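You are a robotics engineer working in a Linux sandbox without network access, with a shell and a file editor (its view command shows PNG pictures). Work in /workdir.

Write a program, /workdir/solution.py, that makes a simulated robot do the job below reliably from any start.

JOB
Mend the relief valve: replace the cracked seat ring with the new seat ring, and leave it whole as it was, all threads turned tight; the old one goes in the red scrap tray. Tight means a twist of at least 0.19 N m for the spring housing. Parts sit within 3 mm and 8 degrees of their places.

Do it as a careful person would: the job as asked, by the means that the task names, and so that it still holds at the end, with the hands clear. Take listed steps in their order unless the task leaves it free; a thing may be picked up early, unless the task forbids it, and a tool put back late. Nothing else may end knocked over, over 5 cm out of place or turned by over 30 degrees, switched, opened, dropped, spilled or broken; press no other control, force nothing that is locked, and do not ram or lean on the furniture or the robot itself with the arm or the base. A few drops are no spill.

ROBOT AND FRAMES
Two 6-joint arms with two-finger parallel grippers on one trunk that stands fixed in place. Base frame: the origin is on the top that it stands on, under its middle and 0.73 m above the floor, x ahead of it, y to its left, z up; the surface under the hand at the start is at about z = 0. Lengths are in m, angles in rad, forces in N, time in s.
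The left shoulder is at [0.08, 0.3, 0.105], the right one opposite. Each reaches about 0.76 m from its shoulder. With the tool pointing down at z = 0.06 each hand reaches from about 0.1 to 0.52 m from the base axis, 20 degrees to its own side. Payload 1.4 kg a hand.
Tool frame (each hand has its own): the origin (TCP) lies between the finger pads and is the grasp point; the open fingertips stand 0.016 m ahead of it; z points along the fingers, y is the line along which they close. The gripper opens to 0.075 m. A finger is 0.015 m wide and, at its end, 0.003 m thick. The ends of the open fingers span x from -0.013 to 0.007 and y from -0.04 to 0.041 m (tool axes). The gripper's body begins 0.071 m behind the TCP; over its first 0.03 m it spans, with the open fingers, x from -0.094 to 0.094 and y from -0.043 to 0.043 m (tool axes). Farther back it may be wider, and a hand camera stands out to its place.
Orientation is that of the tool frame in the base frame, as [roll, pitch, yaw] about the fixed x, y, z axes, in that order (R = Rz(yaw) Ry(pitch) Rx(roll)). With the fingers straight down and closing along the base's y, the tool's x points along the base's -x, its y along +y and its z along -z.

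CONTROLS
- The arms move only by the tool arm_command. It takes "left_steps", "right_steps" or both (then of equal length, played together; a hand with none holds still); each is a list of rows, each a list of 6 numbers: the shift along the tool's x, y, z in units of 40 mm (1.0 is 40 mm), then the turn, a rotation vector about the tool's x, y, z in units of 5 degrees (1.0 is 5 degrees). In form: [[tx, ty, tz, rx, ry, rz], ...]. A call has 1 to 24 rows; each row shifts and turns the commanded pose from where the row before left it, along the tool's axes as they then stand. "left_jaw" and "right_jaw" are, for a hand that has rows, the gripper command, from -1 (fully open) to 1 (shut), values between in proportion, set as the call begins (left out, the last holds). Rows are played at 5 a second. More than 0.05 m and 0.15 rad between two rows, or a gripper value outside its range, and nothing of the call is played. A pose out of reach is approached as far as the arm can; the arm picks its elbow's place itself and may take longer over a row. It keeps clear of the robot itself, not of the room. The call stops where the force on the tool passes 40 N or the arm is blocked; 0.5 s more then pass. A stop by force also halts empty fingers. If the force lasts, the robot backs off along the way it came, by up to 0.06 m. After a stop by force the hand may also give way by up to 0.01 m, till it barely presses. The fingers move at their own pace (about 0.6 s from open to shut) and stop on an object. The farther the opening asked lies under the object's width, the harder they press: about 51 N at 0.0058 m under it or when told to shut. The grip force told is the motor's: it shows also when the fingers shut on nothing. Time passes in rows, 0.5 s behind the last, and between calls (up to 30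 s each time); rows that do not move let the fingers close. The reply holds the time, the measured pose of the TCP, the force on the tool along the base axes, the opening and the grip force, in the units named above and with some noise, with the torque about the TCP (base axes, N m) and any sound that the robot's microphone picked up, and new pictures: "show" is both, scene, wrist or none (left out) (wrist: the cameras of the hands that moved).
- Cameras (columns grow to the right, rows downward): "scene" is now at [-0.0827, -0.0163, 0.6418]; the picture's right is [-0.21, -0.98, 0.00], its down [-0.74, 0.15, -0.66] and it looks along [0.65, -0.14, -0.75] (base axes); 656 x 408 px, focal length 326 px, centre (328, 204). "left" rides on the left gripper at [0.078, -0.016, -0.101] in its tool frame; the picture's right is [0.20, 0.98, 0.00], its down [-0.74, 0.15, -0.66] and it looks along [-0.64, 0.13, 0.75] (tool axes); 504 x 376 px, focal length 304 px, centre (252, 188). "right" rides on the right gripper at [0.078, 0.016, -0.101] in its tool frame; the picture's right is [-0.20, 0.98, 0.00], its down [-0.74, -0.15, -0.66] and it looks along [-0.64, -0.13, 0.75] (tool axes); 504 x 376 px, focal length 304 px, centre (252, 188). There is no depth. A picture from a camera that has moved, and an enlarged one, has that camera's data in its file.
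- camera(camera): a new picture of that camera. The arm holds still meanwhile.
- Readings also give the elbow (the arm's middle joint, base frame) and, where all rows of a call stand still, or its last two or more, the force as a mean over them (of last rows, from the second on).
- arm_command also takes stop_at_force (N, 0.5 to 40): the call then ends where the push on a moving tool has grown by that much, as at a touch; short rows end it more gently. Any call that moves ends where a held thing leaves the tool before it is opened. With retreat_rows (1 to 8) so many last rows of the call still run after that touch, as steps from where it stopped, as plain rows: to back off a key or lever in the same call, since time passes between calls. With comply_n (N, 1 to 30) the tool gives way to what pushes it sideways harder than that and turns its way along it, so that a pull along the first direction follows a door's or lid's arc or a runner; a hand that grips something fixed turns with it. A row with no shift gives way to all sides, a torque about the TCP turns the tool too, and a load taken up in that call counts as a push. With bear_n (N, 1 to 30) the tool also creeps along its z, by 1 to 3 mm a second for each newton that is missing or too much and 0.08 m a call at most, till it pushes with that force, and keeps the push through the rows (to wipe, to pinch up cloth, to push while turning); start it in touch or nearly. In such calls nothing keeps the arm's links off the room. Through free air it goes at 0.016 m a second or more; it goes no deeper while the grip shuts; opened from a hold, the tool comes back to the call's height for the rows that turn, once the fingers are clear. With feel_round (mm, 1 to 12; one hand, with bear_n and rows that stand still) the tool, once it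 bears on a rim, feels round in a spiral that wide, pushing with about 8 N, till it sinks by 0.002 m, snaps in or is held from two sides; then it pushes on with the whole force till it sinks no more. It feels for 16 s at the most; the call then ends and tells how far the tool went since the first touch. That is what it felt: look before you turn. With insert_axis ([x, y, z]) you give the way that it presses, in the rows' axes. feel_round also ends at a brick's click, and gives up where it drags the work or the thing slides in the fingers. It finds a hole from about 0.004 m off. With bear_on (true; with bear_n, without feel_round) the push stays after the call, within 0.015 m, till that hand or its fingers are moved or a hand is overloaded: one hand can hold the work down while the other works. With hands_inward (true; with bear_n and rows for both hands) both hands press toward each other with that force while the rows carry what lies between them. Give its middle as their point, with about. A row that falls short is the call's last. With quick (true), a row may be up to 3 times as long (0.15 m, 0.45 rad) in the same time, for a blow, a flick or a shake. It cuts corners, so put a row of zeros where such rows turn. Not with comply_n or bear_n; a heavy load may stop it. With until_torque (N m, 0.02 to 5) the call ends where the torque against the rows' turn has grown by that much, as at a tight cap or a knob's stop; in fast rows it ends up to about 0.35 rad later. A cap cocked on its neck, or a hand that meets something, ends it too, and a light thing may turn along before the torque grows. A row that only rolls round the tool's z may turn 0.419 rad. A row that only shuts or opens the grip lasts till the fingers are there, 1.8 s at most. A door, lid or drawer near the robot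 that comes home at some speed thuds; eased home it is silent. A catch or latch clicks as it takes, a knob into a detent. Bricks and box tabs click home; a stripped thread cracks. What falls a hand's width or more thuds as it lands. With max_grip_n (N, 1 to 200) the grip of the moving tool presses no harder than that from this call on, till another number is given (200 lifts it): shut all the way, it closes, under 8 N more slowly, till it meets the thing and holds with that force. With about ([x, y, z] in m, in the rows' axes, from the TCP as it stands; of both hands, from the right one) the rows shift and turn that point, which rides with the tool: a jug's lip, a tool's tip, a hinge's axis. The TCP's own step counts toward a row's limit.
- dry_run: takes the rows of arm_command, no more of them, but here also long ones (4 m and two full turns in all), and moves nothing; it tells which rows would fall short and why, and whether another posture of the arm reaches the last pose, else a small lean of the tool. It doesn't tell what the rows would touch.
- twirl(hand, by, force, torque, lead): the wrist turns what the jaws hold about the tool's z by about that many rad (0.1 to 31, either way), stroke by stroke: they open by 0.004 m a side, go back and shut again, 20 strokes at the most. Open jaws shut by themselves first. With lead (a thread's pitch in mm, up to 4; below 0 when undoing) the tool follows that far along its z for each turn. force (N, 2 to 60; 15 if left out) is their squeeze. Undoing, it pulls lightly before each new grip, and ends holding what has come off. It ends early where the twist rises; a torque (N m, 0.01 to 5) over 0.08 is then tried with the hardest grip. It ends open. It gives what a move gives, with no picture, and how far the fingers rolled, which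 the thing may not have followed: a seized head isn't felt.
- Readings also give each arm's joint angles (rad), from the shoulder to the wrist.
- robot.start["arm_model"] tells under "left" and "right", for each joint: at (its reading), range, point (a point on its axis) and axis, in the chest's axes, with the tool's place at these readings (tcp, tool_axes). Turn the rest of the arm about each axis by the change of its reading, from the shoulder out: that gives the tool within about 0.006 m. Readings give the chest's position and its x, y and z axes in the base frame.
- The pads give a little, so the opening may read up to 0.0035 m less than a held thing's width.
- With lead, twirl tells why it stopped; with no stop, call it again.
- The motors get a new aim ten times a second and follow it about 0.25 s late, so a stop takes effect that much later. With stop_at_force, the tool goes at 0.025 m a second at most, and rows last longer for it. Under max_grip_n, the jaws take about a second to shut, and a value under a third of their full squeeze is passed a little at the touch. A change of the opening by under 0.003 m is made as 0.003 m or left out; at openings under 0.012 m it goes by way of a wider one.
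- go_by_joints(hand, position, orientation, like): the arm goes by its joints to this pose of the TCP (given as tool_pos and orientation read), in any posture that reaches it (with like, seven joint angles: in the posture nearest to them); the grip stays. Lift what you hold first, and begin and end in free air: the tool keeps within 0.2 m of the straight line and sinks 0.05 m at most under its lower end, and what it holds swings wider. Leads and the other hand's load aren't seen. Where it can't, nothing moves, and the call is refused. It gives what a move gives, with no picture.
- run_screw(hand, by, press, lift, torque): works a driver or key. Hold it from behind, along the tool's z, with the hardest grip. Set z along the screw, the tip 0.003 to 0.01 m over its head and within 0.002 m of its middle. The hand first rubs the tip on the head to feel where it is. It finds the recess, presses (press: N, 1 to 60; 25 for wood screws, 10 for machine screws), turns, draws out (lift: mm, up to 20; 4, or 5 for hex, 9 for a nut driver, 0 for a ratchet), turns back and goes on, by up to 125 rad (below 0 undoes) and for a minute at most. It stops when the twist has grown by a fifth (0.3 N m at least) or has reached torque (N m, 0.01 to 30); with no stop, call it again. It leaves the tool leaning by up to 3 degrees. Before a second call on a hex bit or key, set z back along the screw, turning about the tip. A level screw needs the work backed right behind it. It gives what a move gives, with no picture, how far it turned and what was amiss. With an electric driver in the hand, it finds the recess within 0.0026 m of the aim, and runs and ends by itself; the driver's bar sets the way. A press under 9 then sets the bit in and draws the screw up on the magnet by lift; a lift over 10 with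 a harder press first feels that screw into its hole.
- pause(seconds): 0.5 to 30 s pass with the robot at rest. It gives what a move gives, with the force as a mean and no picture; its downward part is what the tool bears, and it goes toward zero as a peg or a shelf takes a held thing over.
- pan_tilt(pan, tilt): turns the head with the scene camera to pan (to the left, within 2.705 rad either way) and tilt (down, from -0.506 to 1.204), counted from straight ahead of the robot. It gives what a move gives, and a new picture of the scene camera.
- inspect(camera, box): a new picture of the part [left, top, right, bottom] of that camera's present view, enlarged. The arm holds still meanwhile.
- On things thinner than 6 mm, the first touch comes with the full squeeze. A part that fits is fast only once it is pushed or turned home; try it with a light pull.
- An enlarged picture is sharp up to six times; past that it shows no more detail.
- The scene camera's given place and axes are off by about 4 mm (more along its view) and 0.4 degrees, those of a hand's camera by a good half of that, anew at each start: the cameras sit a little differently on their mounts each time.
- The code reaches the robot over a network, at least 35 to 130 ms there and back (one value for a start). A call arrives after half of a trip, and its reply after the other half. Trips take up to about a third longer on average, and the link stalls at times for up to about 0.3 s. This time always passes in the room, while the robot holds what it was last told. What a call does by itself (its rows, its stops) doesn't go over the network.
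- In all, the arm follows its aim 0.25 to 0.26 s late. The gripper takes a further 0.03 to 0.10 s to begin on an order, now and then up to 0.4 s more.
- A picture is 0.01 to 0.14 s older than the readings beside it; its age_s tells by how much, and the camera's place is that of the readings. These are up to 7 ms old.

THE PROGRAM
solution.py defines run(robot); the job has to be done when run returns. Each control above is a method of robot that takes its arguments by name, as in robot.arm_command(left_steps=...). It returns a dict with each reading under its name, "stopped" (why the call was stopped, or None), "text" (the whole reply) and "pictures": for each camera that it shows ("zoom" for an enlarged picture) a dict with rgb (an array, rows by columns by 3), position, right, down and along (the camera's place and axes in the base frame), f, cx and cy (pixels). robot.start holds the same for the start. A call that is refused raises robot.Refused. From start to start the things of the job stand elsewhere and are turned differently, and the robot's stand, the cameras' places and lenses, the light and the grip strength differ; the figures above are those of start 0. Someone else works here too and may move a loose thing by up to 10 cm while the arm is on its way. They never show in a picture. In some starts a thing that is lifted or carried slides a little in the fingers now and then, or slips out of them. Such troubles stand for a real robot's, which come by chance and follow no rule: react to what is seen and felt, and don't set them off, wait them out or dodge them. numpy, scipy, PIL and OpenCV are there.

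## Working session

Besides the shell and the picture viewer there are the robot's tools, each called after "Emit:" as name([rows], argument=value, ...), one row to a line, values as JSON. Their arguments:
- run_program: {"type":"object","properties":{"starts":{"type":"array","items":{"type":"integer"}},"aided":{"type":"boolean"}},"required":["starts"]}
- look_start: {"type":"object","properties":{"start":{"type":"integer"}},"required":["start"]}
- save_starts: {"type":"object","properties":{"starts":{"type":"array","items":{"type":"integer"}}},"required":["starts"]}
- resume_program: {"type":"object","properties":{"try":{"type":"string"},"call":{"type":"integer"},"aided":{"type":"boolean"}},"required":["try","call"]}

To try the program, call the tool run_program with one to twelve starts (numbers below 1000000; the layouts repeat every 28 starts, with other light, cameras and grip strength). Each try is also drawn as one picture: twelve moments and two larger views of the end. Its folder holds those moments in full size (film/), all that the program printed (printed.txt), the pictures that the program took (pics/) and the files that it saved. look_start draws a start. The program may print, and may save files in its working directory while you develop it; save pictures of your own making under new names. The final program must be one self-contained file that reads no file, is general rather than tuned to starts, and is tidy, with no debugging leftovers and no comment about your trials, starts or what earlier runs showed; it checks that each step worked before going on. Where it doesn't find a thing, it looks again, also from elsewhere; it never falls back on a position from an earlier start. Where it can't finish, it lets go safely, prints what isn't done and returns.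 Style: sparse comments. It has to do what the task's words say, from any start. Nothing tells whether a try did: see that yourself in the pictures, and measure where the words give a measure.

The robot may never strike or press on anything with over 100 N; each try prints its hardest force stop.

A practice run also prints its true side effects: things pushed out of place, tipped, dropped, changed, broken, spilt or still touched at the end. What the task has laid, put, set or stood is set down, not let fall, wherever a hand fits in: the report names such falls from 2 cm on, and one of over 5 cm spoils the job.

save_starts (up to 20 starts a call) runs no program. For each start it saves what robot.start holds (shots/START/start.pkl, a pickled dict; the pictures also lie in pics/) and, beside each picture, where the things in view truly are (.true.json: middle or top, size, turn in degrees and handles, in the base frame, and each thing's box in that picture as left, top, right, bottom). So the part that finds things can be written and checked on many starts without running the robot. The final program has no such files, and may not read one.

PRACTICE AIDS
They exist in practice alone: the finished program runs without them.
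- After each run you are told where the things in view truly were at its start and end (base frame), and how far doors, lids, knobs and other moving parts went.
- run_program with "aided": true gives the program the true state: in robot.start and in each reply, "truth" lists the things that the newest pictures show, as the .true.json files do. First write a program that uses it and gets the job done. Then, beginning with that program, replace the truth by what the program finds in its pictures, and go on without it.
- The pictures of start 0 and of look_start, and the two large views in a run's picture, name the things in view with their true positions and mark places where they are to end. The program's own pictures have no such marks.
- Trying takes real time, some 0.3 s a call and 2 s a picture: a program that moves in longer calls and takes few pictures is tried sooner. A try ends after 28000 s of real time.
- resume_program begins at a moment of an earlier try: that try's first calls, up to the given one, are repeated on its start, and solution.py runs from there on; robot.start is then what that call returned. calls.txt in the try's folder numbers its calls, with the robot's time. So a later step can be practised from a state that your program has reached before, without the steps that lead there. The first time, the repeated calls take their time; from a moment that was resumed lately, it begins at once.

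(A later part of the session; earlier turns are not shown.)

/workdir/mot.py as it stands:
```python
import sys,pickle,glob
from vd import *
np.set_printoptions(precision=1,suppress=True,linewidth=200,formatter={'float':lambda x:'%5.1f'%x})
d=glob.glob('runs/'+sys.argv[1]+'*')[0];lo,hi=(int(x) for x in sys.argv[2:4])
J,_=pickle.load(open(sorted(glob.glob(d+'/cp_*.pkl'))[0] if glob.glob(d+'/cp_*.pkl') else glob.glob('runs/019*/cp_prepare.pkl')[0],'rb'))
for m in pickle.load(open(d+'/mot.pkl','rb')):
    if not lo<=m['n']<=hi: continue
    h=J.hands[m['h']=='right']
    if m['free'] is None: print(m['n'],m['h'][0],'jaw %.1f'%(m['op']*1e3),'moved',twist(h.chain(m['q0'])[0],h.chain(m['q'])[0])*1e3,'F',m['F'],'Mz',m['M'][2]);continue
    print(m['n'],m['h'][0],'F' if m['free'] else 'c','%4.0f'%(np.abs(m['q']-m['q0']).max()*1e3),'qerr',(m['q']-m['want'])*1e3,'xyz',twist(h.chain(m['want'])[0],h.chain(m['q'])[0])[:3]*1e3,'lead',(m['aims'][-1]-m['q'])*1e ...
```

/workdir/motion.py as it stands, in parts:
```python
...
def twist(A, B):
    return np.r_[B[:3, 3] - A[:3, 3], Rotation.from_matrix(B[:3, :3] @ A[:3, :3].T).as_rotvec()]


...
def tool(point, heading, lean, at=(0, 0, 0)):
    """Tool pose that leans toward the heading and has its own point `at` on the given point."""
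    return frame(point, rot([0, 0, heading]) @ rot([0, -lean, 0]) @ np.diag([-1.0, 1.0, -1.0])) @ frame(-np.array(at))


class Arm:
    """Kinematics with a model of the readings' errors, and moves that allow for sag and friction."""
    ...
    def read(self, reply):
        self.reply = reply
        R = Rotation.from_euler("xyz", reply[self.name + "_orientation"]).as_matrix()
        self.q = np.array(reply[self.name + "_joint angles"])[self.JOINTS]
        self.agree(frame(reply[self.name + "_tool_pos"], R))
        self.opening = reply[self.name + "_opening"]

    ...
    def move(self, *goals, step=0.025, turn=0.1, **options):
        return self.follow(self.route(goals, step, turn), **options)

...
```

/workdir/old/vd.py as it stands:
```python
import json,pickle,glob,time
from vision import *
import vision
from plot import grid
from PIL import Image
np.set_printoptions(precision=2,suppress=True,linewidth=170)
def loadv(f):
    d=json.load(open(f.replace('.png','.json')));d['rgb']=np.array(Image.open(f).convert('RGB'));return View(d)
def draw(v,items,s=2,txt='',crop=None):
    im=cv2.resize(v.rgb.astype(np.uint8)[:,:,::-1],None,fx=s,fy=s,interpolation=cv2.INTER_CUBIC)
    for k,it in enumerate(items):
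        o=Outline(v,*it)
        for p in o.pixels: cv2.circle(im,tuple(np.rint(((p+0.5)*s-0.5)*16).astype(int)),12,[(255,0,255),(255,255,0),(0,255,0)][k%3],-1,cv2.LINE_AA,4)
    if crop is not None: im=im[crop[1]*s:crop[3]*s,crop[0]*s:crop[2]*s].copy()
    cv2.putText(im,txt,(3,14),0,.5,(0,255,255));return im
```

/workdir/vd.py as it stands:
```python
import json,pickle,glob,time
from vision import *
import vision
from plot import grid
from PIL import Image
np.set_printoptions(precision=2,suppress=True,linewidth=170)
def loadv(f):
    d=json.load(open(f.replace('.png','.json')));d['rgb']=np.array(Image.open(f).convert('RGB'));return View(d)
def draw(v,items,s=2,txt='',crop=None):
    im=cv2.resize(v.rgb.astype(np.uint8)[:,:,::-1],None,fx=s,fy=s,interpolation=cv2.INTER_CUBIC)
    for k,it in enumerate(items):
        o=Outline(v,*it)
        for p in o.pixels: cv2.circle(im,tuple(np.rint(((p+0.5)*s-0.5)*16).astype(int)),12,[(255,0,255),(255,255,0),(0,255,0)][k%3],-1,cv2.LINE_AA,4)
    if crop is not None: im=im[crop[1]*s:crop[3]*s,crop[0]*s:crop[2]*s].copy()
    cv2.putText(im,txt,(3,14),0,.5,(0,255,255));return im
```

```bash
cd /workdir && python mot.py 023_start1 0 104 | grep -v jaw | cut -c1-165 | awk 'NR<60'; ls runs/023_start1/pics | head -5; head -c 600 runs/023_start1/printed.txt
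```

```text
4 l F  554 qerr [  6.8   1.3  -3.0   7.9   2.4   2.0] xyz [ -0.2  -2.1   0.0] lead [-11.1 -10.9  12.5 -16.9   4.9  -7.7] Fz 1.0 Mz 0.04
6 r F  564 qerr [  0.5   2.4  -6.7   7.5   2.6   1.9] xyz [ -0.4  -0.2   0.9] lead [ -4.8 -12.0  16.2 -16.5   4.7  -7.6] Fz 3.7 Mz -0.05
10 r F 1040 qerr [ -1.7   6.9  -6.5   7.0 -15.6  -9.4] xyz [ -1.2   0.8  -1.1] lead [  6.0 -19.6  16.0 -16.0   8.3   3.7] Fz 3.3 Mz 0.02
12 r F  535 qerr [  2.7   1.5  -5.2   6.1   2.8   2.1] xyz [ -0.8   0.2   0.6] lead [ -7.0 -14.4  14.7 -15.1 -10.1  -7.8] Fz 3.8 Mz -0.12
14 r F  851 qerr [  1.0   6.8 -12.0   4.5   2.7   1.4] xyz [  1.7  -0.1   1.5] lead [ -5.3 -16.2  21.5   4.5   4.6   4.3] Fz 2.5 Mz -0.03
15 l F  921 qerr [ -5.5   1.1  -4.2   0.7   0.7  -2.4] xyz [  0.9   1.4   0.9] lead [  9.8  -8.5  13.7   8.3  -8.0  -3.3] Fz 2.2 Mz 0.01
17 l F 1606 qerr [  3.6   5.2  -7.7   4.1   0.8   2.5] xyz [  0.2  -1.0   1.0] lead [  0.7   1.6  -1.8   4.9   6.5   3.2] Fz 1.2 Mz -0.11
19 l F   23 qerr [  1.1   2.8  -0.4   5.3  -5.9   3.2] xyz [ -1.5  -0.4  -0.6] lead [  3.2  -9.7   9.9 -14.3  13.2   2.5] Fz 3.0 Mz -0.08
21 l F  655 qerr [ -9.4  -5.9  17.0  -4.6  -4.3  -6.1] xyz [ -1.4   3.0  -3.6] lead [  5.1  14.8 -26.5  -4.4  -3.0   0.4] Fz -2.7 Mz 0.11
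23 l F  197 qerr [ -1.4  -5.5  13.4  -5.2   1.6  -2.7] xyz [ -1.6   1.6  -2.4] lead [  5.7  14.9  -3.9  -3.8  -1.6   8.4] Fz 3.7 Mz 0.02
25 l F 1729 qerr [  0.8  -1.7   1.1   0.2   1.5  -0.4] xyz [ -0.4   0.1   0.1] lead [  3.5  11.0 -10.6   8.8   5.8  -5.3] Fz -3.2 Mz 0.07
28 l F 3460 qerr [ -1.6   0.0  -0.5   6.7   6.5  -4.0] xyz [ -0.7   2.2   0.4] lead [ -2.7   9.5  -9.0   2.3 -13.8   9.7] Fz 0.2 Mz -0.12
31 l F 3462 qerr [ -1.4  -1.6   5.2  -2.9   3.5  -2.9] xyz [ -0.1   1.1  -1.0] lead [  5.7  10.9 -14.7  11.9   3.8  -2.8] Fz -3.3 Mz 0.06
34 l F 3450 qerr [ -6.2  -6.6   5.0  -4.4 -17.0 -21.7] xyz [ -1.9  -0.3   0.0] lead [  1.9  16.1 -14.5  13.4   9.7  27.4] Fz -2.0 Mz -0.06
37 l F 3464 qerr [ -9.1   5.9  -3.5   5.2   2.5 -12.6] xyz [  1.4   2.7  -0.8] lead [ 13.4   3.4  -6.0   3.8   4.8   6.9] Fz -2.6 Mz 0.07
38 l F    6 qerr [-10.1   4.4  -3.0   1.1  -3.1 -11.6] xyz [  2.0   1.9  -0.4] lead [ 14.4 -13.8  12.5 -10.1  -4.2  17.3] Fz -0.1 Mz -0.06
39 l F    2 qerr [-11.1   3.9  -1.8  -1.0  -1.4 -11.8] xyz [  2.4   2.4  -0.6] lead [ 15.4 -13.3  11.3  -8.0   8.7  17.5] Fz 1.6 Mz 0.01
40 l F   10 qerr [-12.4   4.3  -2.3   9.3   0.8 -12.7] xyz [  0.4   3.7  -0.6] lead [ 16.7 -13.7  11.8  -0.3   6.5  18.4] Fz -0.3 Mz 0.03
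41 l F    6 qerr [ -9.9   3.3  -1.0   2.9  -2.1  -9.8] xyz [  1.1   2.3  -0.6] lead [ 14.2 -12.7  10.5 -11.9  -5.2  15.5] Fz 1.2 Mz -0.04
44 l F 3441 qerr [ -4.7 -10.1   8.2  -8.8 -21.4 -30.3] xyz [ -2.6  -1.4   0.0] lead [  0.4  19.6 -17.7  17.8  14.1  36.0] Fz 0.8 Mz -0.09
47 l F 3463 qerr [-12.2   2.6  -0.2   4.1   2.1 -20.3] xyz [  1.5   3.6  -0.7] lead [ 16.5   6.8  -9.3   4.9   5.2  14.6] Fz -1.5 Mz 0.05
48 l F    2 qerr [-13.4   1.1  -0.0   1.7  -0.2 -19.0] xyz [  1.9   3.4  -0.3] lead [ 17.7 -10.5   0.0 -10.7  -7.1  24.7] Fz -2.6 Mz 0.02
49 l F    1 qerr [-13.8   0.8  -0.2   1.2   0.1 -19.0] xyz [  2.1   3.5  -0.2] lead [ 18.1 -10.2   0.2 -10.2  -0.1  24.7] Fz -1.4 Mz 0.0
50 l F    0 qerr [-13.7   1.1  -0.3   1.1  -0.0 -18.8] xyz [  2.2   3.4  -0.2] lead [ 18.0 -10.5   0.3 -10.1   0.0  24.5] Fz -1.8 Mz 0.03
51 l F    3 qerr [-12.2   1.7   0.2  -2.3  -0.2 -18.5] xyz [  2.7   2.8  -0.5] lead [ 16.5 -11.0   9.3  -6.7   0.2  24.2] Fz 2.6 Mz -0.03
54 l F 3453 qerr [ -9.4  -8.5   2.1  -4.8 -33.7 -28.2] xyz [ -2.5  -2.2   0.8] lead [  5.1  18.0 -11.6  13.8  26.4  33.9] Fz -0.2 Mz -0.05
57 l F 3466 qerr [-16.5   6.1  -3.7   7.3   2.9 -23.6] xyz [  2.3   4.8  -0.8] lead [ 20.8   3.3  -5.8   1.7   4.4  17.9] Fz -2.1 Mz 0.08
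58 l F    3 qerr [-17.2   6.4  -4.5   4.0   0.2 -22.8] xyz [  3.1   4.3  -0.6] lead [ 21.5 -15.7  14.0 -13.0  -7.5  28.5] Fz 0.0 Mz 0.0
59 l F    0 qerr [-17.3   6.1  -4.2   4.1   0.2 -22.9] xyz [  3.1   4.3  -0.6] lead [ 21.6 -15.4  13.7 -13.1  -0.2  28.6] Fz -0.5 Mz -0.02
60 l F    0 qerr [-17.3   6.1  -4.2   4.1   0.0 -22.9] xyz [  3.0   4.3  -0.6] lead [ 21.6 -15.4  13.7 -13.1   0.0  28.6] Fz 0.4 Mz 0.0
61 l F    0 qerr [-17.3   6.1  -4.2   4.1   0.0 -22.9] xyz [  3.0   4.3  -0.6] lead [ 21.6 -15.4  13.7 -13.1   0.0  28.6] Fz 0.3 Mz -0.01
64 l F 3450 qerr [-12.3 -10.0   4.1 -11.3 -47.7 -34.4] xyz [ -2.7  -3.9   0.3] lead [  8.0  19.5 -13.6  20.3  40.4  40.1] Fz -0.7 Mz -0.06
67 l F 3471 qerr [-25.2  14.0 -17.3  18.0  -1.4 -34.8] xyz [  4.3   6.0   0.6] lead [ 29.5  -4.6   7.8  -9.0   8.7  29.1] Fz -3.4 Mz 0.03
68 l F    7 qerr [-22.9  12.5 -16.6  11.3   0.7 -32.9] xyz [  5.4   5.4   0.7] lead [ 27.2 -21.9  26.1 -20.3   6.6  38.6] Fz 2.4 Mz 0.0
69 l F    5 qerr [-23.5  11.4 -14.2  11.2  -1.9 -27.8] xyz [  4.6   5.4   0.5] lead [ 27.8 -20.8  23.7 -20.2   1.9  33.5] Fz 1.9 Mz -0.02
70 l F    6 qerr [-22.0  11.1 -14.1  11.1   4.6 -28.0] xyz [  4.7   6.0   0.4] lead [ 26.3 -20.4  23.6 -20.1   2.7  33.7] Fz 1.5 Mz -0.04
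71 l F    4 qerr [-22.8  11.5 -12.5  11.0   0.8 -27.8] xyz [  4.3   5.7  -0.1] lead [ 27.1 -20.9  22.0 -20.0  -8.1  33.5] Fz 1.7 Mz 0.0
74 l F 3444 qerr [-13.9 -10.6   0.9  -9.6 -56.2 -44.3] xyz [ -3.4  -4.7   1.1] lead [  9.6  20.1 -10.4  18.6  48.9  50.0] Fz 0.3 Mz -0.09
77 l F 3455 qerr [-26.0  14.0 -15.9  14.9   1.1 -29.4] xyz [  4.7   6.7   0.1] lead [ 30.3  -4.6   6.4  -5.9   6.2  23.7] Fz -3.2 Mz 0.0
78 l F    4 qerr [-26.3  12.1 -15.2  11.0  -0.8 -26.7] xyz [  5.2   6.3   0.5] lead [ 30.6 -21.5  24.7 -20.0  -6.5  32.4] Fz 1.0 Mz 0.0
79 l F    5 qerr [-27.5  10.5 -10.6  10.4  -0.3 -27.6] xyz [  4.5   6.9  -0.2] lead [ 31.8 -19.9  20.1 -19.4   7.6  33.3] Fz 0.8 Mz -0.02
80 l F    1 qerr [-26.4  11.1 -10.7  11.4  -0.5 -28.1] xyz [  4.2   6.6  -0.3] lead [ 30.7 -20.5  20.2 -20.4   0.5  33.8] Fz 1.8 Mz 0.02
81 l F    3 qerr [-29.2  11.4 -11.1  12.0  -0.2 -28.5] xyz [  4.4   7.5  -0.3] lead [ 33.5 -20.7  20.6 -21.0   7.5  34.2] Fz 0.8 Mz 0.07
84 l F 3456 qerr [-17.5 -11.7   4.7 -12.9 -73.0 -38.0] xyz [ -4.2  -6.3   0.0] lead [ 13.2  21.2 -14.2  21.9  65.7  43.7] Fz -0.2 Mz -0.07
87 l F 3468 qerr [-36.0  14.8 -13.5  18.8  -0.7 -42.2] xyz [  4.8   9.3  -0.6] lead [ 40.3  -5.4   4.0  -9.8   8.0  36.5] Fz -3.7 Mz 0.1
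88 l F    8 qerr [-30.1  13.5 -14.2  14.9   1.3 -34.4] xyz [  4.9   7.8  -0.2] lead [ 34.4 -22.8  23.7 -23.9   6.0  40.1] Fz -0.5 Mz -0.04
89 l F    3 qerr [-31.6  13.7 -14.6  15.5  -1.8 -34.3] xyz [  4.9   7.8  -0.0] lead [ 35.9 -23.1  24.1 -24.5  -5.5  40.0] Fz 0.3 Mz -0.01
90 l F    3 qerr [-30.4  13.3 -14.2  15.6   1.6 -34.9] xyz [  4.8   8.0  -0.1] lead [ 34.7 -22.6  23.7 -24.6   5.7  40.6] Fz -0.1 Mz -0.01
91 l F    3 qerr [-31.4  13.5 -14.2  16.2  -1.7 -36.3] xyz [  4.7   7.8  -0.0] lead [ 35.7 -22.9  23.7 -25.2  -5.6  42.0] Fz -0.1 Mz -0.01
94 l F 3454 qerr [-18.3  -9.5  -0.9  -8.9 -74.0 -44.7] xyz [ -4.1  -6.3   0.8] lead [ 14.0  19.0  -8.6  17.9  66.7  50.4] Fz 0.0 Mz -0.08
97 l F 3461 qerr [-32.6  15.4 -17.3  18.9   3.4 -37.9] xyz [  5.3   8.9   0.1] lead [ 36.9  -6.0   7.8  -9.9   3.9  32.2] Fz -3.1 Mz 0.07
98 l F    4 qerr [-32.9  15.4 -18.0  14.4  -0.1 -36.0] xyz [  6.3   8.1   0.3] lead [ 37.2 -24.8  27.5 -23.4  -7.2  41.7] Fz 0.9 Mz 0.02
99 l F    3 qerr [-36.0  15.7 -17.5  15.5   0.3 -36.8] xyz [  6.3   9.1   0.1] lead [ 40.3 -25.1  27.0 -24.5  -0.3  42.5] Fz 0.9 Mz 0.02
100 l F    1 qerr [-36.5  15.9 -17.6  15.7   0.1 -37.3] xyz [  6.3   9.2   0.1] lead [ 40.8 -25.2  27.1 -24.7  -0.1  43.0] Fz -0.2 Mz 0.02
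101 l F    1 qerr [-36.7  15.3 -16.8  15.5  -0.1 -37.8] xyz [  6.2   9.2   0.0] lead [ 41.0 -24.7  26.3 -24.5   0.1  43.5] Fz -0.1 Mz 0.02
103 l F 1725 qerr [-42.4  -2.5  -9.8  46.0 -62.8 -40.6] xyz [ -6.6   6.7   1.1] lead [ 46.7  -6.9  19.3 -55.0  70.1  46.3] Fz 5.7 Mz -0.16
000_left.json
000_left.png
000_right.json
000_right.png
000_scene.json
/job.py", line 317, in scrap_old_ring
    self.take_from_valve(hand, OLD_RING, SEAT, 0.008, 0.0245, 0.3, [shape_blocker(OLD_RING, frame(self.at_valve(SEAT)))])
    ~~~~~~~~~~~~~~~~~~~~^^^^^^^^^^^^^^^^^^^^^^^^^^^^^^^^^^^^^^^^^^^^^^^^^^^^^^^^^^^^^^^^^^^^^^^^^^^^^^^^^^^^^^^^^^^^^^^^^
  File "/workdir/job.py", line 297, in take_from_valve
    self.grip(hand, width, 18)
    ~~~~~~~~~^^^^^^^^^^^^^^^^^
  File "/workdir/job.py", line 133, in grip
    raise Trouble(f"the {hand.name} hand holds {hand.opening * 1000:.0f} mm, not {width * 1000:.0f} mm")
motion.Trouble: the left hand holds 0 mm, not 24 mm
```

```bash
cd /workdir && for r in 023_start0 023_start2 023_start6 019_start1; do echo $r; python mot.py $r 20 200 | grep -v jaw | awk '$4>400' | cut -c1-165 ; done
```

```text
023_start0
20 r F 1620 qerr [ -2.7  -5.0  11.4  -7.8  -1.2   2.5] xyz [ -0.3  -0.8  -1.5] lead [ -1.6  14.6 -20.9  16.8  -6.1  -8.2] Fz -4.1 Mz -0.06
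22 r F  806 qerr [ -2.9  -3.2   3.1   0.7  -5.3  -4.4] xyz [ -0.6  -0.8  -0.0] lead [  7.2  -5.7   6.4  -9.7  12.6  10.1] Fz 2.5 Mz 0.04
28 r F 1489 qerr [ -0.6   2.5  -3.8   5.9  -0.0   2.8] xyz [ -0.1  -0.5   0.0] lead [  4.9   9.4  -5.7   3.1   7.3   2.9] Fz -5.5 Mz 0.06
30 r F 2961 qerr [  1.1   2.0   1.6   5.9  -9.0   0.4] xyz [ -2.6   0.3  -0.8] lead [ -5.4   9.9 -11.1   3.1   1.7  -6.1] Fz -0.6 Mz -0.04
32 r F 2956 qerr [  0.4  -1.6   8.4  -7.4  -0.7  -2.0] xyz [ -0.3   0.1  -1.5] lead [  3.9  13.5 -17.9  16.4   8.0   7.7] Fz -2.0 Mz 0.07
34 r F 2958 qerr [  3.6  -0.1   9.4   0.0  -0.9   0.1] xyz [ -2.6  -0.2  -2.3] lead [ -7.9  12.0 -18.9   9.0  -6.4  -5.8] Fz -1.7 Mz -0.09
36 r F 2958 qerr [  0.1   1.8   4.8  -5.0   2.8  -1.1] xyz [  0.4  -0.1  -1.8] lead [  4.2  10.1 -14.3  14.0   4.5   6.8] Fz -4.7 Mz 0.05
38 r F 2957 qerr [  7.4   5.3   3.6   3.8   2.8   0.0] xyz [ -3.0   0.7  -3.0] lead [-11.7   6.6 -13.1   5.2 -10.1  -5.7] Fz -5.1 Mz -0.1
40 r F 2954 qerr [  0.5   5.3   0.6  -4.4   1.5  -2.8] xyz [  0.7   0.7  -2.1] lead [  3.8   6.6 -10.1  13.4   5.8   8.5] Fz -4.6 Mz 0.06
43 r F 2958 qerr [  5.1   8.9  -2.7  10.2   0.6   0.8] xyz [ -2.7   0.2  -2.6] lead [ -9.4   3.0  -6.8  -1.2  -7.9  -6.5] Fz 0.2 Mz -0.07
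45 r F 2962 qerr [  2.2   5.7  -2.0  -7.1   3.1   1.4] xyz [  1.3   2.0  -1.5] lead [  2.1   6.2  -7.5  16.1   4.2   4.3] Fz -2.2 Mz 0.03
51 r F 2959 qerr [  5.2   0.9   7.9   0.4   6.5   0.2] xyz [ -2.1  -0.5  -2.6] lead [ -9.5  11.0 -17.4   8.6 -13.8  -5.9] Fz 0.0 Mz -0.04
53 r F 2963 qerr [  1.1   7.8  -4.8  -1.9  -0.6   5.7] xyz [  0.8   1.9  -1.7] lead [  3.2   4.1  -4.7  10.9   7.9  -0.0] Fz 0.4 Mz 0.04
56 r F 2947 qerr [  8.3   7.5   2.3   3.3  10.8   9.1] xyz [ -2.3  -0.0  -3.8] lead [-12.6   4.4 -11.8   5.7 -18.1 -14.8] Fz 0.3 Mz -0.07
58 r F 2959 qerr [  1.6   9.3  -1.9  -6.6   3.3   5.9] xyz [  1.6   2.0  -2.8] lead [  2.7   2.6  -7.6  15.6   4.0  -0.2] Fz 0.4 Mz -0.04
64 r F 2954 qerr [  4.8  11.4  -3.8   8.8   2.5   5.9] xyz [ -2.1   0.2  -3.3] lead [ -9.1   0.5  -5.7   0.2  -9.8 -11.6] Fz -0.3 Mz -0.09
66 r F 2959 qerr [  0.0  15.0  -9.7  -5.1  -3.7   1.7] xyz [  2.0   3.3  -3.1] lead [  4.3  -3.1   0.2  14.1  11.0   4.0] Fz -3.7 Mz 0.11
72 r F 2961 qerr [  6.2  11.4  -2.8  10.9  10.4  -5.7] xyz [ -1.7  -0.6  -3.9] lead [-10.5   0.5  -6.7  -1.9 -17.7   0.0] Fz 0.4 Mz -0.1
74 r F 2971 qerr [  4.6  11.1  -1.9  -5.0  -0.0   8.5] xyz [  0.2   3.0  -3.6] lead [ -0.3   0.8  -7.6  14.0   7.3  -2.8] Fz -4.6 Mz 0.05
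80 r F 2952 qerr [  4.6  12.1   1.2   5.7   7.5   1.4] xyz [ -1.5  -0.5  -5.0] lead [ -8.9  -0.2 -10.7   3.3 -14.8  -7.1] Fz 0.0 Mz -0.03
82 r F 2962 qerr [  3.7  17.6 -12.6   1.4   1.7   5.6] xyz [  1.1   3.1  -3.2] lead [  0.6  -5.7   3.1   7.6   5.6   0.1] Fz -4.7 Mz 0.05
88 r F 2951 qerr [  3.3  18.2  -4.4   6.1   4.9   5.6] xyz [ -0.6   0.1  -5.8] lead [ -7.6  -6.3  -5.1   2.9 -12.2 -11.3] Fz 0.9 Mz 0.0
90 r F 2953 qerr [  0.2  12.7  -4.0  -9.9  -0.7   2.4] xyz [  2.2   3.0  -3.6] lead [  4.1  -0.8  -5.5  18.9   8.0   3.3] Fz -2.7 Mz 0.02
96 r F 1474 qerr [  3.7  12.5  -2.9   2.2   7.5   5.8] xyz [  0.0   0.7  -3.9] lead [ -8.0 -24.4  12.4 -11.2 -14.8 -11.5] Fz 2.8 Mz -0.03
108 r F  889 qerr [  7.5  15.1   1.2 -21.0  -3.1  11.8] xyz [ -1.4   5.4  -3.7] lead [ -3.2 -16.4  -3.5  -7.3  -6.4  -5.6] Fz 0.4 Mz -0.03
115 r F 1308 qerr [ 12.3   1.3  18.2 -14.2   2.9   7.8] xyz [  0.7   3.4  -5.1] lead [-16.6 -10.7  -8.7  23.2 -10.2 -13.5] Fz 0.6 Mz -0.09
117 l F  961 qerr [  6.7   8.2 -11.4   4.6 -12.9   7.6] xyz [ -2.6  -4.8   0.5] lead [ -2.4   3.6  20.9 -13.6   5.6  -1.9] Fz 3.0 Mz -0.08
134 l F  944 qerr [  0.0   3.2  -1.0 -19.1   2.1   7.3] xyz [  4.6   0.3   1.3] lead [ -4.3 -16.1   6.2  18.8  -8.9  -1.6] Fz 2.4 Mz -0.09
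136 r F  952 qerr [  2.8  23.1 -15.5   0.1   2.9  10.7] xyz [  2.2   3.6  -3.8] lead [  1.5 -34.5  25.0  -9.1   4.4  -5.0] Fz 2.9 Mz 0.02
159 r F  815 qerr [  8.6  15.1   5.3 -23.2   2.4   4.8] xyz [  2.9   3.0  -3.8] lead [-12.9  -7.8   4.2  14.2  -2.4 -10.5] Fz 2.8 Mz -0.07
166 r F  569 qerr [ 10.7  -7.8  22.4 -10.7   5.9   8.6] xyz [ -2.5   3.0  -4.3] lead [-15.0  17.2 -31.9   1.7 -13.2 -14.3] Fz -3.2 Mz -0.02
170 r F  854 qerr [  4.4  12.5 -10.4 -10.2  -9.1   1.6] xyz [  1.6   5.7  -1.7] lead [ -0.1 -25.2  19.9   1.2   1.8  -7.3] Fz 1.9 Mz -0.02
023_start2
25 r F 1419 qerr [  1.2  -1.5   3.8  -2.0  -1.5   0.5] xyz [ -0.8   0.2  -0.4] lead [  3.1  13.4 -13.3  11.0   8.8   5.2] Fz -2.6 Mz 0.07
27 r F 2834 qerr [ -3.6  -0.7   5.6  -0.7  -7.4  12.8] xyz [ -1.1  -1.0  -0.8] lead [ -0.7  12.4 -15.1   9.7   0.1 -18.5] Fz -0.5 Mz -0.13
29 r F 2835 qerr [ -0.1  -6.9  10.4  -5.9  -1.8  -6.4] xyz [ -1.0  -0.8  -0.2] lead [  4.4  18.8 -19.9  14.9   9.1  12.1] Fz -2.7 Mz 0.06
31 r F 2839 qerr [ -3.0   4.3  -0.2   5.6 -10.1   4.5] xyz [ -1.4  -0.4  -1.1] lead [ -1.3   7.5  -9.3   3.4   2.8 -10.2] Fz 0.5 Mz -0.07
33 r F 2836 qerr [ -1.1  -7.3  11.7  -6.3  -4.7  -7.2] xyz [ -1.3  -0.9  -0.4] lead [  5.4  19.2 -21.2  15.3  12.0  12.9] Fz -2.4 Mz 0.06
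35 r F 2835 qerr [ -2.4   1.0   2.7   2.4  -9.8   9.3] xyz [ -1.6  -0.3  -0.6] lead [ -1.9  10.8 -12.2   6.6   2.5 -15.0] Fz -0.2 Mz -0.09
37 r F 2829 qerr [ -2.7  -7.1  12.7  -7.7  -3.7  -7.5] xyz [ -0.6  -1.4  -0.7] lead [  7.0  19.0 -22.2  16.7  11.0  13.2] Fz -3.4 Mz 0.07
39 r F 2841 qerr [ -2.3   5.0  -0.2   6.7 -13.7  -0.4] xyz [ -1.9   0.2  -1.2] lead [ -2.0   6.8  -9.3   2.3   6.4  -5.3] Fz 0.3 Mz -0.11
41 r F 2834 qerr [ -5.3 -11.0  19.7 -14.3  -7.2 -10.8] xyz [ -0.4  -1.8  -1.1] lead [  9.6  22.9 -29.2  23.3  14.5  16.5] Fz -4.7 Mz 0.09
44 r F 2834 qerr [ -4.9  -2.7   9.3  -3.3 -15.7   7.0] xyz [ -1.6  -0.3  -0.7] lead [  0.6  14.5 -18.8  12.3   8.4 -12.7] Fz -0.9 Mz -0.07
46 r F 2836 qerr [ -4.8  -9.7  15.8 -10.2  -5.0  -6.7] xyz [ -0.3  -1.9  -0.6] lead [  9.1  21.6 -25.3  19.2  12.3  12.4] Fz -3.1 Mz 0.08
49 r F 2836 qerr [ -2.2   3.0   5.3   2.2 -13.6   1.0] xyz [ -2.1   0.1  -1.9] lead [ -2.1   8.8 -14.8   6.8   6.3  -6.7] Fz 0.0 Mz -0.14
51 r F 2833 qerr [ -5.6 -11.6  18.7 -10.3  -4.8 -12.7] xyz [ -0.6  -2.8  -0.6] lead [  9.9  23.4 -28.2  19.3  12.1  18.4] Fz -2.3 Mz 0.04
57 r F 2841 qerr [ -6.0   1.6   6.8   0.7 -25.3  -3.3] xyz [ -2.2   0.7  -1.3] lead [  1.7  10.2 -16.3   8.3  18.0  -2.4] Fz 0.1 Mz -0.08
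59 r F 2843 qerr [ -8.4  -3.9   6.5  -3.8  -8.7 -12.0] xyz [  0.5  -2.2  -0.5] lead [ 12.7  15.7 -16.0  12.8  16.0  17.7] Fz -2.3 Mz 0.07
65 r F 2830 qerr [ -5.5  -1.8   9.0  -3.3 -22.4   4.9] xyz [ -2.0   0.6  -0.7] lead [  1.2  13.5 -18.5  12.3  15.1 -10.6] Fz 1.0 Mz -0.04
67 r F 2831 qerr [ -6.9 -10.6  17.5 -12.1  -5.1 -12.8] xyz [  0.2  -2.6  -0.7] lead [ 11.2  22.5 -27.0  21.1  12.4  18.5] Fz -1.6 Mz 0.05
73 r F 2836 qerr [ -7.4  -0.0   9.1  -3.2 -30.5   3.7] xyz [ -2.3   1.1  -1.0] lead [  3.1  11.8 -18.6  12.2  23.2  -9.4] Fz -0.6 Mz -0.08
75 r F 2844 qerr [ -9.0  -7.5  11.4  -5.4  -6.7 -12.6] xyz [  0.4  -3.2  -0.3] lead [ 13.3  19.4 -20.9  14.4  14.0  18.3] Fz -4.0 Mz 0.05
81 r F 2846 qerr [ -6.2   3.1   1.0  10.6 -21.9 -11.1] xyz [ -2.3  -0.3  -0.5] lead [  1.9   8.7 -10.5  -1.6  14.6   5.4] Fz 0.1 Mz -0.06
83 r F 2848 qerr [ -9.6  -9.8  14.0  -6.7  -6.8 -10.9] xyz [  0.4  -3.5  -0.1] lead [ 13.9  21.7 -23.5  15.7  14.1  16.6] Fz -3.7 Mz 0.08
89 r F 1418 qerr [-11.3  -4.7   7.1 -12.3 -18.3  -5.2] xyz [  1.9  -0.3   0.4] lead [  7.0  -7.1   2.4   3.3  11.0  -0.5] Fz 2.3 Mz -0.13
101 r F  760 qerr [ -3.5 -14.0   8.8  13.0  -9.9  -2.7] xyz [ -1.9  -5.0   1.3] lead [  7.8  12.4 -10.8 -39.3  15.4   8.9] Fz -0.3 Mz 0.1
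108 r F 1431 qerr [-14.4  18.6 -10.9   1.8  -0.7  -6.5] xyz [  2.3  -5.0  -2.0] lead [ 10.1 -28.1  20.4   7.2   8.0  12.2] Fz 1.5 Mz -0.06
110 l F  959 qerr [  0.3   0.2   1.4   1.0   1.2   7.1] xyz [ -0.5   0.3  -0.7] lead [  4.0  11.6   8.1 -10.0   6.1  -1.4] Fz -0.6 Mz 0.1
120 l F  962 qerr [ -4.6   0.5  -4.4  -4.5  -5.8  -9.7] xyz [  1.9   1.0   1.9] lead [  0.3 -13.5   9.4   3.2  -2.3   4.2] Fz 2.0 Mz 0.04
122 r F  936 qerr [-14.2  -1.1   7.1   5.7 -18.1 -21.2] xyz [ -0.0  -4.3  -1.6] lead [ 18.5 -10.3   2.4 -14.7  10.8  15.5] Fz 2.6 Mz -0.02
023_start6
21 l F  674 qerr [  3.1   6.4   4.0  -9.2   7.9   2.3] xyz [  1.9  -0.5  -2.2] lead [ -7.4   2.5 -13.5   0.2 -15.2  -8.0] Fz -4.1 Mz 0.09
25 l F 1744 qerr [  2.4  -2.7   7.6  -0.5  -0.4  -2.1] xyz [ -1.9  -0.2  -1.2] lead [  1.9  12.2 -17.1   9.5   7.7  -3.6] Fz -1.0 Mz 0.04
29 l F 3466 qerr [ -1.4  -2.7   4.8   6.7   5.9  -4.1] xyz [ -1.9   2.8  -0.4] lead [ -2.9  12.3 -14.3   2.3 -13.2   9.8] Fz -0.2 Mz -0.11
32 l F 3471 qerr [  2.0   1.7   1.0   1.5   1.4  -0.7] xyz [ -0.7  -0.2  -0.8] lead [  2.3   7.7 -10.5   7.5   5.9  -5.0] Fz -3.2 Mz 0.04
35 l F 3461 qerr [ -2.4  -7.1   6.3  -0.3  -7.1 -13.5] xyz [ -2.2   0.6   0.1] lead [ -1.9  16.7 -15.8   9.3  -0.2  19.2] Fz 1.1 Mz -0.08
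38 l F 3463 qerr [  2.7   1.1   5.8  -2.7   1.8  -0.2] xyz [ -0.9  -0.2  -1.9] lead [  1.6   8.4 -15.3  11.7   5.5  -5.5] Fz -2.2 Mz 0.05
42 l F 3467 qerr [ -0.9  -2.9   4.6   4.8  -6.2  -7.3] xyz [ -2.7   0.7  -0.6] lead [ -3.4  12.4 -14.1   4.2  -1.1  13.0] Fz 0.7 Mz -0.14
45 l F 3472 qerr [  1.0  -1.3   6.9  -1.5   3.5  -0.8] xyz [ -1.1   0.7  -1.5] lead [  3.3  10.8 -16.4  10.5   3.8  -4.9] Fz -4.3 Mz 0.05
48 l F 3475 qerr [ -0.5  -5.1   6.3   4.2  -7.3  -2.6] xyz [ -3.0   0.5  -0.5] lead [ -3.8  14.6 -15.8   4.8   0.0   8.3] Fz -0.5 Mz -0.1
51 l F 3471 qerr [  4.0  -4.6   8.7  -1.1   1.3  -0.3] xyz [ -2.2  -0.3  -1.0] lead [  0.3  14.1 -18.2  10.1   6.0  -5.4] Fz -3.0 Mz 0.06
55 l F 3467 qerr [  0.4  -6.3  11.0  -1.7  -4.2  -6.0] xyz [ -2.7   0.6  -1.2] lead [ -4.7  15.8 -20.5  10.7  -3.1  11.7] Fz 0.5 Mz -0.08
58 l F 3483 qerr [ -2.9   0.8   4.6   4.2   4.7  -9.5] xyz [ -1.0   2.0  -1.6] lead [  7.2   8.7 -14.1   4.8   2.6   3.8] Fz -2.7 Mz 0.06
62 l F 3465 qerr [  0.9  -6.4   8.1   1.4  -7.4  -5.1] xyz [ -3.1   0.0  -0.6] lead [ -5.2  15.9 -17.6   7.6   0.1  10.8] Fz -0.3 Mz -0.06
65 l F 3475 qerr [ -0.7  -2.0   6.9   0.3  -0.1  -0.8] xyz [ -1.5   0.7  -1.2] lead [  5.0  11.5 -16.4   8.7   7.4  -4.9] Fz -3.6 Mz 0.08
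69 l F 3461 qerr [  2.8  -8.6  10.1  -0.5   0.0  -8.4] xyz [ -2.8   0.7  -0.3] lead [ -7.1  18.1 -19.6   9.5  -7.3  14.1] Fz -0.1 Mz -0.11
72 l F 3473 qerr [ -2.0  -4.4  12.0   0.8   1.5  -9.8] xyz [ -2.2   1.6  -1.9] lead [  6.3  13.9 -21.5   8.2   5.8   4.1] Fz -2.9 Mz 0.07
76 l F 3467 qerr [ -1.6  -5.8  12.0  -1.5  -7.5  -6.8] xyz [ -2.9   0.8  -1.7] lead [ -2.7  15.3 -21.5  10.5   0.2  12.5] Fz 0.9 Mz -0.05
79 l F 3474 qerr [ -0.9 -10.0  14.4  -4.3   2.0  -4.3] xyz [ -2.1   1.3  -1.0] lead [  5.2  19.5 -23.9  13.3   5.3  -1.4] Fz -2.6 Mz 0.09
83 l F 1730 qerr [  1.1 -11.6   9.7   1.5  -0.9  -5.3] xyz [ -2.8   1.0  -0.2] lead [  3.2   2.1  -0.2 -10.5   8.2  11.0] Fz 2.7 Mz -0.06
94 l F 1738 qerr [ -1.0  -3.2   6.7   2.9   3.9  -2.0] xyz [ -1.8   1.6  -1.0] lead [  5.3  12.7 -16.2   6.1   3.4  -3.7] Fz -1.9 Mz -0.04
98 l F 3472 qerr [ -0.1 -10.6   9.9   2.7  -5.1  -3.1] xyz [ -3.4   1.1   0.2] lead [ -4.2  20.1 -19.4   6.3  -2.2   8.8] Fz -0.4 Mz -0.04
101 l F 3483 qerr [ -0.4  -4.1  12.3   2.1   4.2  -7.6] xyz [ -2.7   1.7  -2.2] lead [  4.7  13.6 -21.8   6.9   3.1   1.9] Fz -3.4 Mz 0.04
107 l F 1738 qerr [  3.4 -15.8   7.5   1.7   1.3  -2.4] xyz [ -2.7   0.5   1.7] lead [  0.9   6.3   2.0 -10.7   6.0   8.1] Fz 5.9 Mz -0.15
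119 l F  540 qerr [  0.4 -14.7  19.9  -9.3   3.2   7.1] xyz [ -2.2   2.1  -0.4] lead [  3.9  12.8 -22.9 -24.3   3.1  -0.9] Fz 0.1 Mz 0.08
126 l F 1335 qerr [-15.3  -4.0   0.2   3.6  -4.4 -21.8] xyz [ -3.6   3.4   0.8] lead [ 11.0  -5.6   9.3   5.4  -2.9  16.1] Fz 0.9 Mz 0.08
128 r F 1057 qerr [  1.7   7.3  14.6  -5.9   5.1   7.9] xyz [ -1.0  -1.1  -8.1] lead [  2.6 -22.6  -5.1  -3.1   2.2  -2.2] Fz 2.2 Mz 0.02
146 r F 1087 qerr [  1.5  -1.1  -2.0   4.9  -0.8  -2.2] xyz [ -0.7   0.5   0.5] lead [ -5.8 -12.1   7.1  -5.8  -6.9   2.3] Fz 0.8 Mz -0.11
148 l F 1014 qerr [ -1.8  -7.7  13.0   1.3   5.8   3.3] xyz [ -2.7   2.7  -2.0] lead [  6.1  -1.4  -3.5 -10.3   1.5   2.4] Fz 3.5 Mz 0.0
162 l F 1234 qerr [  0.9  -1.7  10.8  -3.1  -0.9  -2.2] xyz [ -1.1   0.8  -2.2] lead [ -5.2  16.8  -1.3  -5.9  -6.4  -3.5] Fz 4.0 Mz -0.01
170 l F 1573 qerr [-16.8  -1.8   4.3  -0.7  -5.0 -24.6] xyz [ -3.5   4.0  -0.9] lead [ 12.5  -7.8   5.2   9.7  -2.3  18.9] Fz 3.1 Mz -0.08
174 l F 1236 qerr [ -5.6 -17.5  12.8   1.5   1.6  -5.0] xyz [ -2.3   2.9  -1.0] lead [  9.9  11.4  -3.3 -10.5   5.7  10.7] Fz 3.6 Mz -0.06
019_start1
21 l F  661 qerr [-10.3  -7.7  18.5  -3.6   1.3  -6.2] xyz [ -1.6   4.3  -3.6] lead [  5.7  16.0 -24.7  -7.0  -3.8   3.5] Fz -4.3 Mz 0.12
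25 l F 1726 qerr [  8.2   9.8  -8.1   2.4   4.9   8.6] xyz [  0.4  -1.8  -0.8] lead [  1.2   9.4  -7.7   5.8   3.9  -8.6] Fz -3.2 Mz 0.08
28 l c 3448 qerr [ -4.1  -4.6   6.9  -2.0  -1.7 -11.7] xyz [ -1.2   1.7  -0.5] lead [ -2.6  14.0 -14.6   7.8  -9.4  14.2] Fz -1.2 Mz -0.07
31 l F 3460 qerr [ -2.5  -5.0   9.1  -8.9  -1.8   0.9] xyz [  0.0   0.4  -0.9] lead [  3.8  14.4 -16.9  14.8   5.7  -9.5] Fz -2.2 Mz 0.06
34 l c 3468 qerr [ -1.6   0.7   0.1   7.0  -9.1  -1.5] xyz [ -2.1  -0.0  -0.5] lead [ -2.7  13.7 -16.9   7.8  -0.2   3.1] Fz -5.0 Mz -0.08
37 l F 3467 qerr [  1.3  -0.4   2.8  -1.6   1.7  -4.4] xyz [ -0.2  -0.1  -0.6] lead [  2.5  14.8 -19.7  16.4   4.0  -5.1] Fz 0.8 Mz 0.04
40 l c 3468 qerr [ -6.0   1.8  -4.2  10.2 -13.3  -3.6] xyz [ -1.8   0.5   0.2] lead [  0.5  13.0 -15.5   6.2   2.3   9.5] Fz -2.5 Mz -0.1
43 l F 3455 qerr [  3.8   2.2  -5.4   3.1  -1.4   4.6] xyz [ -0.2  -1.4   0.8] lead [ -1.3  12.6 -14.3  13.3   5.4  -9.7] Fz -2.3 Mz 0.03
46 l c 3458 qerr [ -1.7  -3.7  -0.3   7.8   1.9  -5.4] xyz [ -1.5   1.8   1.2] lead [ -7.6  16.3 -14.0   5.4 -11.5   6.7] Fz 0.4 Mz -0.12
49 l F 3464 qerr [ -1.4  -3.4   5.7  -3.6   2.5   0.5] xyz [ -0.3   0.9  -0.6] lead [  0.1  16.0 -20.0  16.9   2.9 -10.2] Fz -2.4 Mz 0.05
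52 l c 3463 qerr [ -3.6   1.6  -2.9   9.4  -9.3  -5.0] xyz [ -1.9   0.5   0.0] lead [ -4.4  14.4 -17.0   7.5  -2.8   5.8] Fz 1.0 Mz -0.04
55 l F 3452 qerr [  2.7   0.0  -0.3  -0.2   0.5   7.4] xyz [ -0.5  -0.6   0.1] lead [ -2.6  15.9 -19.6  17.2   2.4 -17.6] Fz -3.3 Mz 0.01
58 l c 3452 qerr [ -7.3  -0.7  -3.1   4.6  -8.1 -17.8] xyz [ -0.9   1.3   0.7] lead [ -3.3  16.6 -16.6  12.6  -4.5  11.2] Fz -0.1 Mz -0.06
61 l F 3466 qerr [ -5.9   6.1  -5.7   6.4  -3.7 -17.1] xyz [  1.1   0.7  -0.1] lead [  3.3   9.9 -13.9  10.7   6.1  -0.5] Fz -3.2 Mz 0.08
64 l c 3480 qerr [  1.6  -4.3   3.5   3.6  -0.8  -0.1] xyz [ -1.8   0.4   0.3] lead [ -6.2  14.1 -17.4   7.1  -8.1  10.7] Fz 0.4 Mz -0.09
67 l F 3456 qerr [  0.7   1.5  -6.8   3.3  -1.6   9.0] xyz [  0.2  -0.6   1.3] lead [  2.6   8.4  -7.2   7.4   7.7  -9.4] Fz -2.1 Mz 0.08
70 l c 3446 qerr [ -1.2  -5.5  -0.5   1.3  -1.8 -16.5] xyz [ -1.0   0.5   1.6] lead [ -4.2  13.9  -6.7   6.1  -5.5  18.1] Fz 1.1 Mz -0.13
73 l F 3454 qerr [  0.2   3.9  -1.4   1.0   4.0  -4.6] xyz [  0.5   0.4  -0.8] lead [  2.4   4.6  -5.7   6.4   3.7  -4.8] Fz -2.6 Mz 0.06
75 l c 1731 qerr [ -6.2  -0.1  -2.4   9.4 -16.3  -9.0] xyz [ -1.7   0.2   0.2] lead [  8.6 -10.4   8.7 -19.1  20.0  15.2] Fz 1.8 Mz -0.11
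86 l F  494 qerr [  5.5   8.5 -28.3  24.4   0.1   5.1] xyz [ -0.3  -2.9   4.2] lead [  4.7  -7.8  10.8 -44.9  -3.1  -2.4] Fz 0.1 Mz 0.07
95 l F 1300 qerr [  8.6  15.5 -31.7  12.0   5.5   2.7] xyz [  4.3   0.7   4.9] lead [ -6.1 -27.3  30.9   2.1  -8.8  -3.1] Fz 1.4 Mz 0.08
```

```bash
cd /workdir && ls old; cp solution.py old/solution_harness.py; cat > solution.py <<'E'
import sys
sys.path.insert(0,'/workdir')
import numpy as np
from motion import *
np.set_printoptions(precision=1,suppress=True)
def run(robot):
    a=Arm(robot,'left')
    def go(rows,n):
        for i in range(n): r=robot.arm_command(left_steps=rows);a.read(r)
        return r
    def test(name,rows,n):
        T=a.pose;r=go(rows,n);d=twist(T,a.pose)
        print(name,T[:3,:3].T@d[:3]*1e3,T[:3,:3].T@d[3:]*1e3)
        return r
    a.move(tool([0.35,0.3,0.16],0,0.45))
    r=test('y .0004 (15mm)',[[0,0.0004,0,0,0,0]]*24,40)
    print(r['text'])
    test('y -.004 (15mm)',[[0,-0.004,0,0,0,0]]*24,4)
    test('y .0004 with roll (15mm)',[[0,0.0004,0,0,0,0.3],[0,0.0004,0,0,0,-0.3]]*12,40)
    test('y -.004 with roll (15mm)',[[0,-0.004,0,0,0,0.3],[0,-0.004,0,0,0,-0.3]]*12,4)
    test('y .0149 (14mm)',[[0,0.0149,0,0,0,0]]*24,1)
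    P=[tool([0.35,0.3,0.16],h,0.45,(-0.002,0,0)) for h in np.linspace(0,1.6,14)]
    a=Arm(robot,'left');a.read(r);a.read(robot.pause(seconds=0.5));a.aim=a.q.copy()
    a.move(P[0]);T=a.pose
    for k in range(12):
        a.move(*P[1:],turn=1.0);a.move(*P[-2::-1],turn=1.0)
        print(k,twist(T,a.pose)*1e3)
E
```

```text
ba.py
motion.py
vd.py
vision.py
```

Emit:
run_program(starts=[1])

```text
start 1: the program ran to its end; ended at 557 s after 116 calls; force stops 0; side effects: none; picture: runs/024_start1/film.png
truly, at the start (base frame, m): new seat ring middle [0.235, 0.106, 0.006], turned 126.0 degrees; spring housing middle [0.33, 0.18, 0.097], turned -90.0 degrees; scrap top [0.329, -0.14, 0.004], turned -97.0 degrees; ear defenders middle [0.42, -0.31, 0.041], turned -78.0 degrees; small parts board middle [0.34, 0.4, 0.015], turned -90.0 degrees; red scrap tray middle [0.329, -0.14, 0.018], turned -97.0 degrees; relief valve leaflet middle [0.56, 0.105, 0.133], turned -101.0 degrees; hex key set middle [0.54, 0.6, 0.014], turned -80.0 degrees; spring clamp middle [0.369, 0.7, 0.012], turned -20.0 degrees
truly, at the end (base frame, m): new seat ring middle [0.235, 0.106, 0.006], turned 126.0 degrees; spring housing middle [0.33, 0.18, 0.097], turned -90.0 degrees; scrap top [0.329, -0.14, 0.004], turned -97.0 degrees; ear defenders middle [0.42, -0.31, 0.041], turned -78.0 degrees; small parts board middle [0.34, 0.4, 0.015], turned -90.0 degrees; red scrap tray middle [0.329, -0.14, 0.018], turned -97.0 degrees; relief valve leaflet middle [0.56, 0.105, 0.133], turned -101.0 degrees; hex key set middle [0.54, 0.6, 0.014], turned -80.0 degrees; spring clamp middle [0.369, 0.7, 0.012], turned -20.0 degrees
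y .0004 (15mm) [1.7 2.7 0.3] [-9.6 -3.  -1.7]
time: 215.8
left_tool_pos: [0.3481, 0.3025, 0.1581]
left_orientation: [3.136, 0.452, -3.141]
left_ft_force: [0.0, 1.0, 0.4]
left_mean force: [0.32, 0.02, 0.14]
left_moment: [-0.04, 0.01, 0.0]
left_opening: 0.075
left_grip_force: 0.1
left_joint angles: [-0.007, -0.182, 0.0, 1.878, 0.993, 1.573, -0.007]
left_elbow: [0.0319, 0.2999, 0.365]
right_tool_pos: [0.394, -0.2948, 0.1268]
right_orientation: [3.131, -0.035, 3.14]
right_ft_force: [-0.8, -0.4, -0.1]
right_mean force: [-0.07, 0.22, 0.05]
right_moment: [0.01, -0.03, -0.01]
right_opening: 0.075
right_grip_force: 0.0
right_joint angles: [0.009, 0.452, 0.0, 1.269, 1.456, 1.56, 0.01]
right_elbow: [0.1951, -0.2991, 0.343]
left joints allow a turn about the tool's z of: [2.094, -2.094]
chest position: [0.0002, 0.0001, 0.105]
chest axes: [[1.0, 0.0, 0.0], [0.0, 1.0, 0.0], [0.0, 0.0, 1.0]]
head pan, tilt: [0.051, 0.949]
y -.004 (15mm) [ -0.5 -19.4  -0.6] [ 3.8 -3.8  8. ]
y .0004 with roll (15mm) [-2.   0.8 -0.7] [-6.7 -3.4  4.5]
y -.004 with roll (15mm) [  1.1 -19.5  -0.8] [ 4.  -3.6 -7.3]
y .0149 (14mm) [-0.9 14.5  0.8] [-13.4   2.1  -5.2]
0 [-0.2  1.1  0.2  0.3  1.9  1.2]
1 [0.3 2.4 1.5 4.7 2.1 0.4]
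2 [ 0.2  1.9  1.5 -1.5  0.2  4.5]
3 [ 0.8  2.5  2.1 -1.4  3.5  2.6]
4 [0.7 2.2 2.  1.2 1.7 2.8]
5 [ 1.2  3.2  1.5 -1.4  4.   1.6]
6 [2.2 3.7 2.6 1.3 1.7 0.7]
7 [ 2.6  3.3  2.3 -0.3 -0.1  1. ]
8 [2.9 3.  2.3 3.1 1.9 4.8]
9 [2.2 4.5 3.3 7.9 1.7 7. ]
10 [2.4 3.8 3.9 9.4 1.8 4.5]
11 [3.9 4.  2.8 4.6 3.5 5.5]
```

```bash
cd /workdir && cat > solution.py <<'E'
import sys
sys.path.insert(0,'/workdir')
import numpy as np
from motion import *
np.set_printoptions(precision=1,suppress=True)
def run(robot):
    a=Arm(robot,'left')
    def go(rows,n):
        for i in range(n): r=robot.arm_command(left_steps=rows);a.read(r)
        return r
    def test(name,row,n):
        T=a.pose;rows=[list(np.r_[np.array(row[:3])/40,np.degrees(np.array(row[3:])/1e3)/5])]*24;r=go(rows,n);d=twist(T,a.pose)
        print(name,np.array(row)*24*n,T[:3,:3].T@d[:3]*1e3,T[:3,:3].T@d[3:]*1e3)
        return r
    a.move(tool([0.35,0.3,0.16],0,0.45))
    test('y .09',[0,0.09,0,0,0,0],10)
    test('y -.13',[0,-0.13,0,0,0,0],10)
    test('rz .4',[0,0,0,0,0,0.4],10)
    test('rz -.14',[0,0,0,0,0,-0.14],20)
    test('rz .06',[0,0,0,0,0,0.06],40)
    a.read(robot.pause(seconds=0.5));a.aim=a.q.copy()
    a.move(tool([0.35,0.3,0.16],0.785,0.45))
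    test('y .06 diag',[0,0.06,0,0,0,0],15)
    test('y -.14 diag',[0,-0.14,0,0,0,0],15)
E
```

```text
(no output)
```

Emit:
run_program(starts=[1])

```text
start 1: the program ran to its end; ended at 647 s after 123 calls; force stops 0; side effects: none; picture: runs/025_start1/film.png
truly, at the start (base frame, m): new seat ring middle [0.235, 0.106, 0.006], turned 126.0 degrees; spring housing middle [0.33, 0.18, 0.097], turned -90.0 degrees; scrap top [0.329, -0.14, 0.004], turned -97.0 degrees; ear defenders middle [0.42, -0.31, 0.041], turned -78.0 degrees; small parts board middle [0.34, 0.4, 0.015], turned -90.0 degrees; red scrap tray middle [0.329, -0.14, 0.018], turned -97.0 degrees; relief valve leaflet middle [0.56, 0.105, 0.133], turned -101.0 degrees; hex key set middle [0.54, 0.6, 0.014], turned -80.0 degrees; spring clamp middle [0.369, 0.7, 0.012], turned -20.0 degrees
truly, at the end (base frame, m): new seat ring middle [0.235, 0.106, 0.006], turned 126.0 degrees; spring housing middle [0.33, 0.18, 0.097], turned -90.0 degrees; scrap top [0.329, -0.14, 0.004], turned -97.0 degrees; ear defenders middle [0.42, -0.31, 0.041], turned -78.0 degrees; small parts board middle [0.34, 0.4, 0.015], turned -90.0 degrees; red scrap tray middle [0.329, -0.14, 0.018], turned -97.0 degrees; relief valve leaflet middle [0.56, 0.105, 0.133], turned -101.0 degrees; hex key set middle [0.54, 0.6, 0.014], turned -80.0 degrees; spring clamp middle [0.369, 0.7, 0.012], turned -20.0 degrees
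y .09 [ 0.  21.6  0.   0.   0.   0. ] [ 0.9 26.4 -0.7] [-22.   -2.9  -1.6]
y -.13 [  0.  -31.2   0.    0.    0.    0. ] [ -0.7 -24.   -0.3] [16.3 -0.5  8.1]
rz .4 [ 0.  0.  0.  0.  0. 96.] [0.3 0.4 0. ] [-2.5 -1.3 65.7]
rz -.14 [  0.    0.    0.    0.    0.  -67.2] [-0.8 -0.4 -0.3] [ -3.3  -3.6 -64. ]
rz .06 [ 0.   0.   0.   0.   0.  57.6] [-0.   0.4 -0.1] [ 0.  -0.  -6.4]
y .06 diag [ 0.  21.6  0.   0.   0.   0. ] [-1.4 35.   0.2] [-21.9  -3.   -1.8]
y -.14 diag [  0.  -50.4   0.    0.    0.    0. ] [  2.1 -33.9  -1.3] [21.8  5.   1.9]
```

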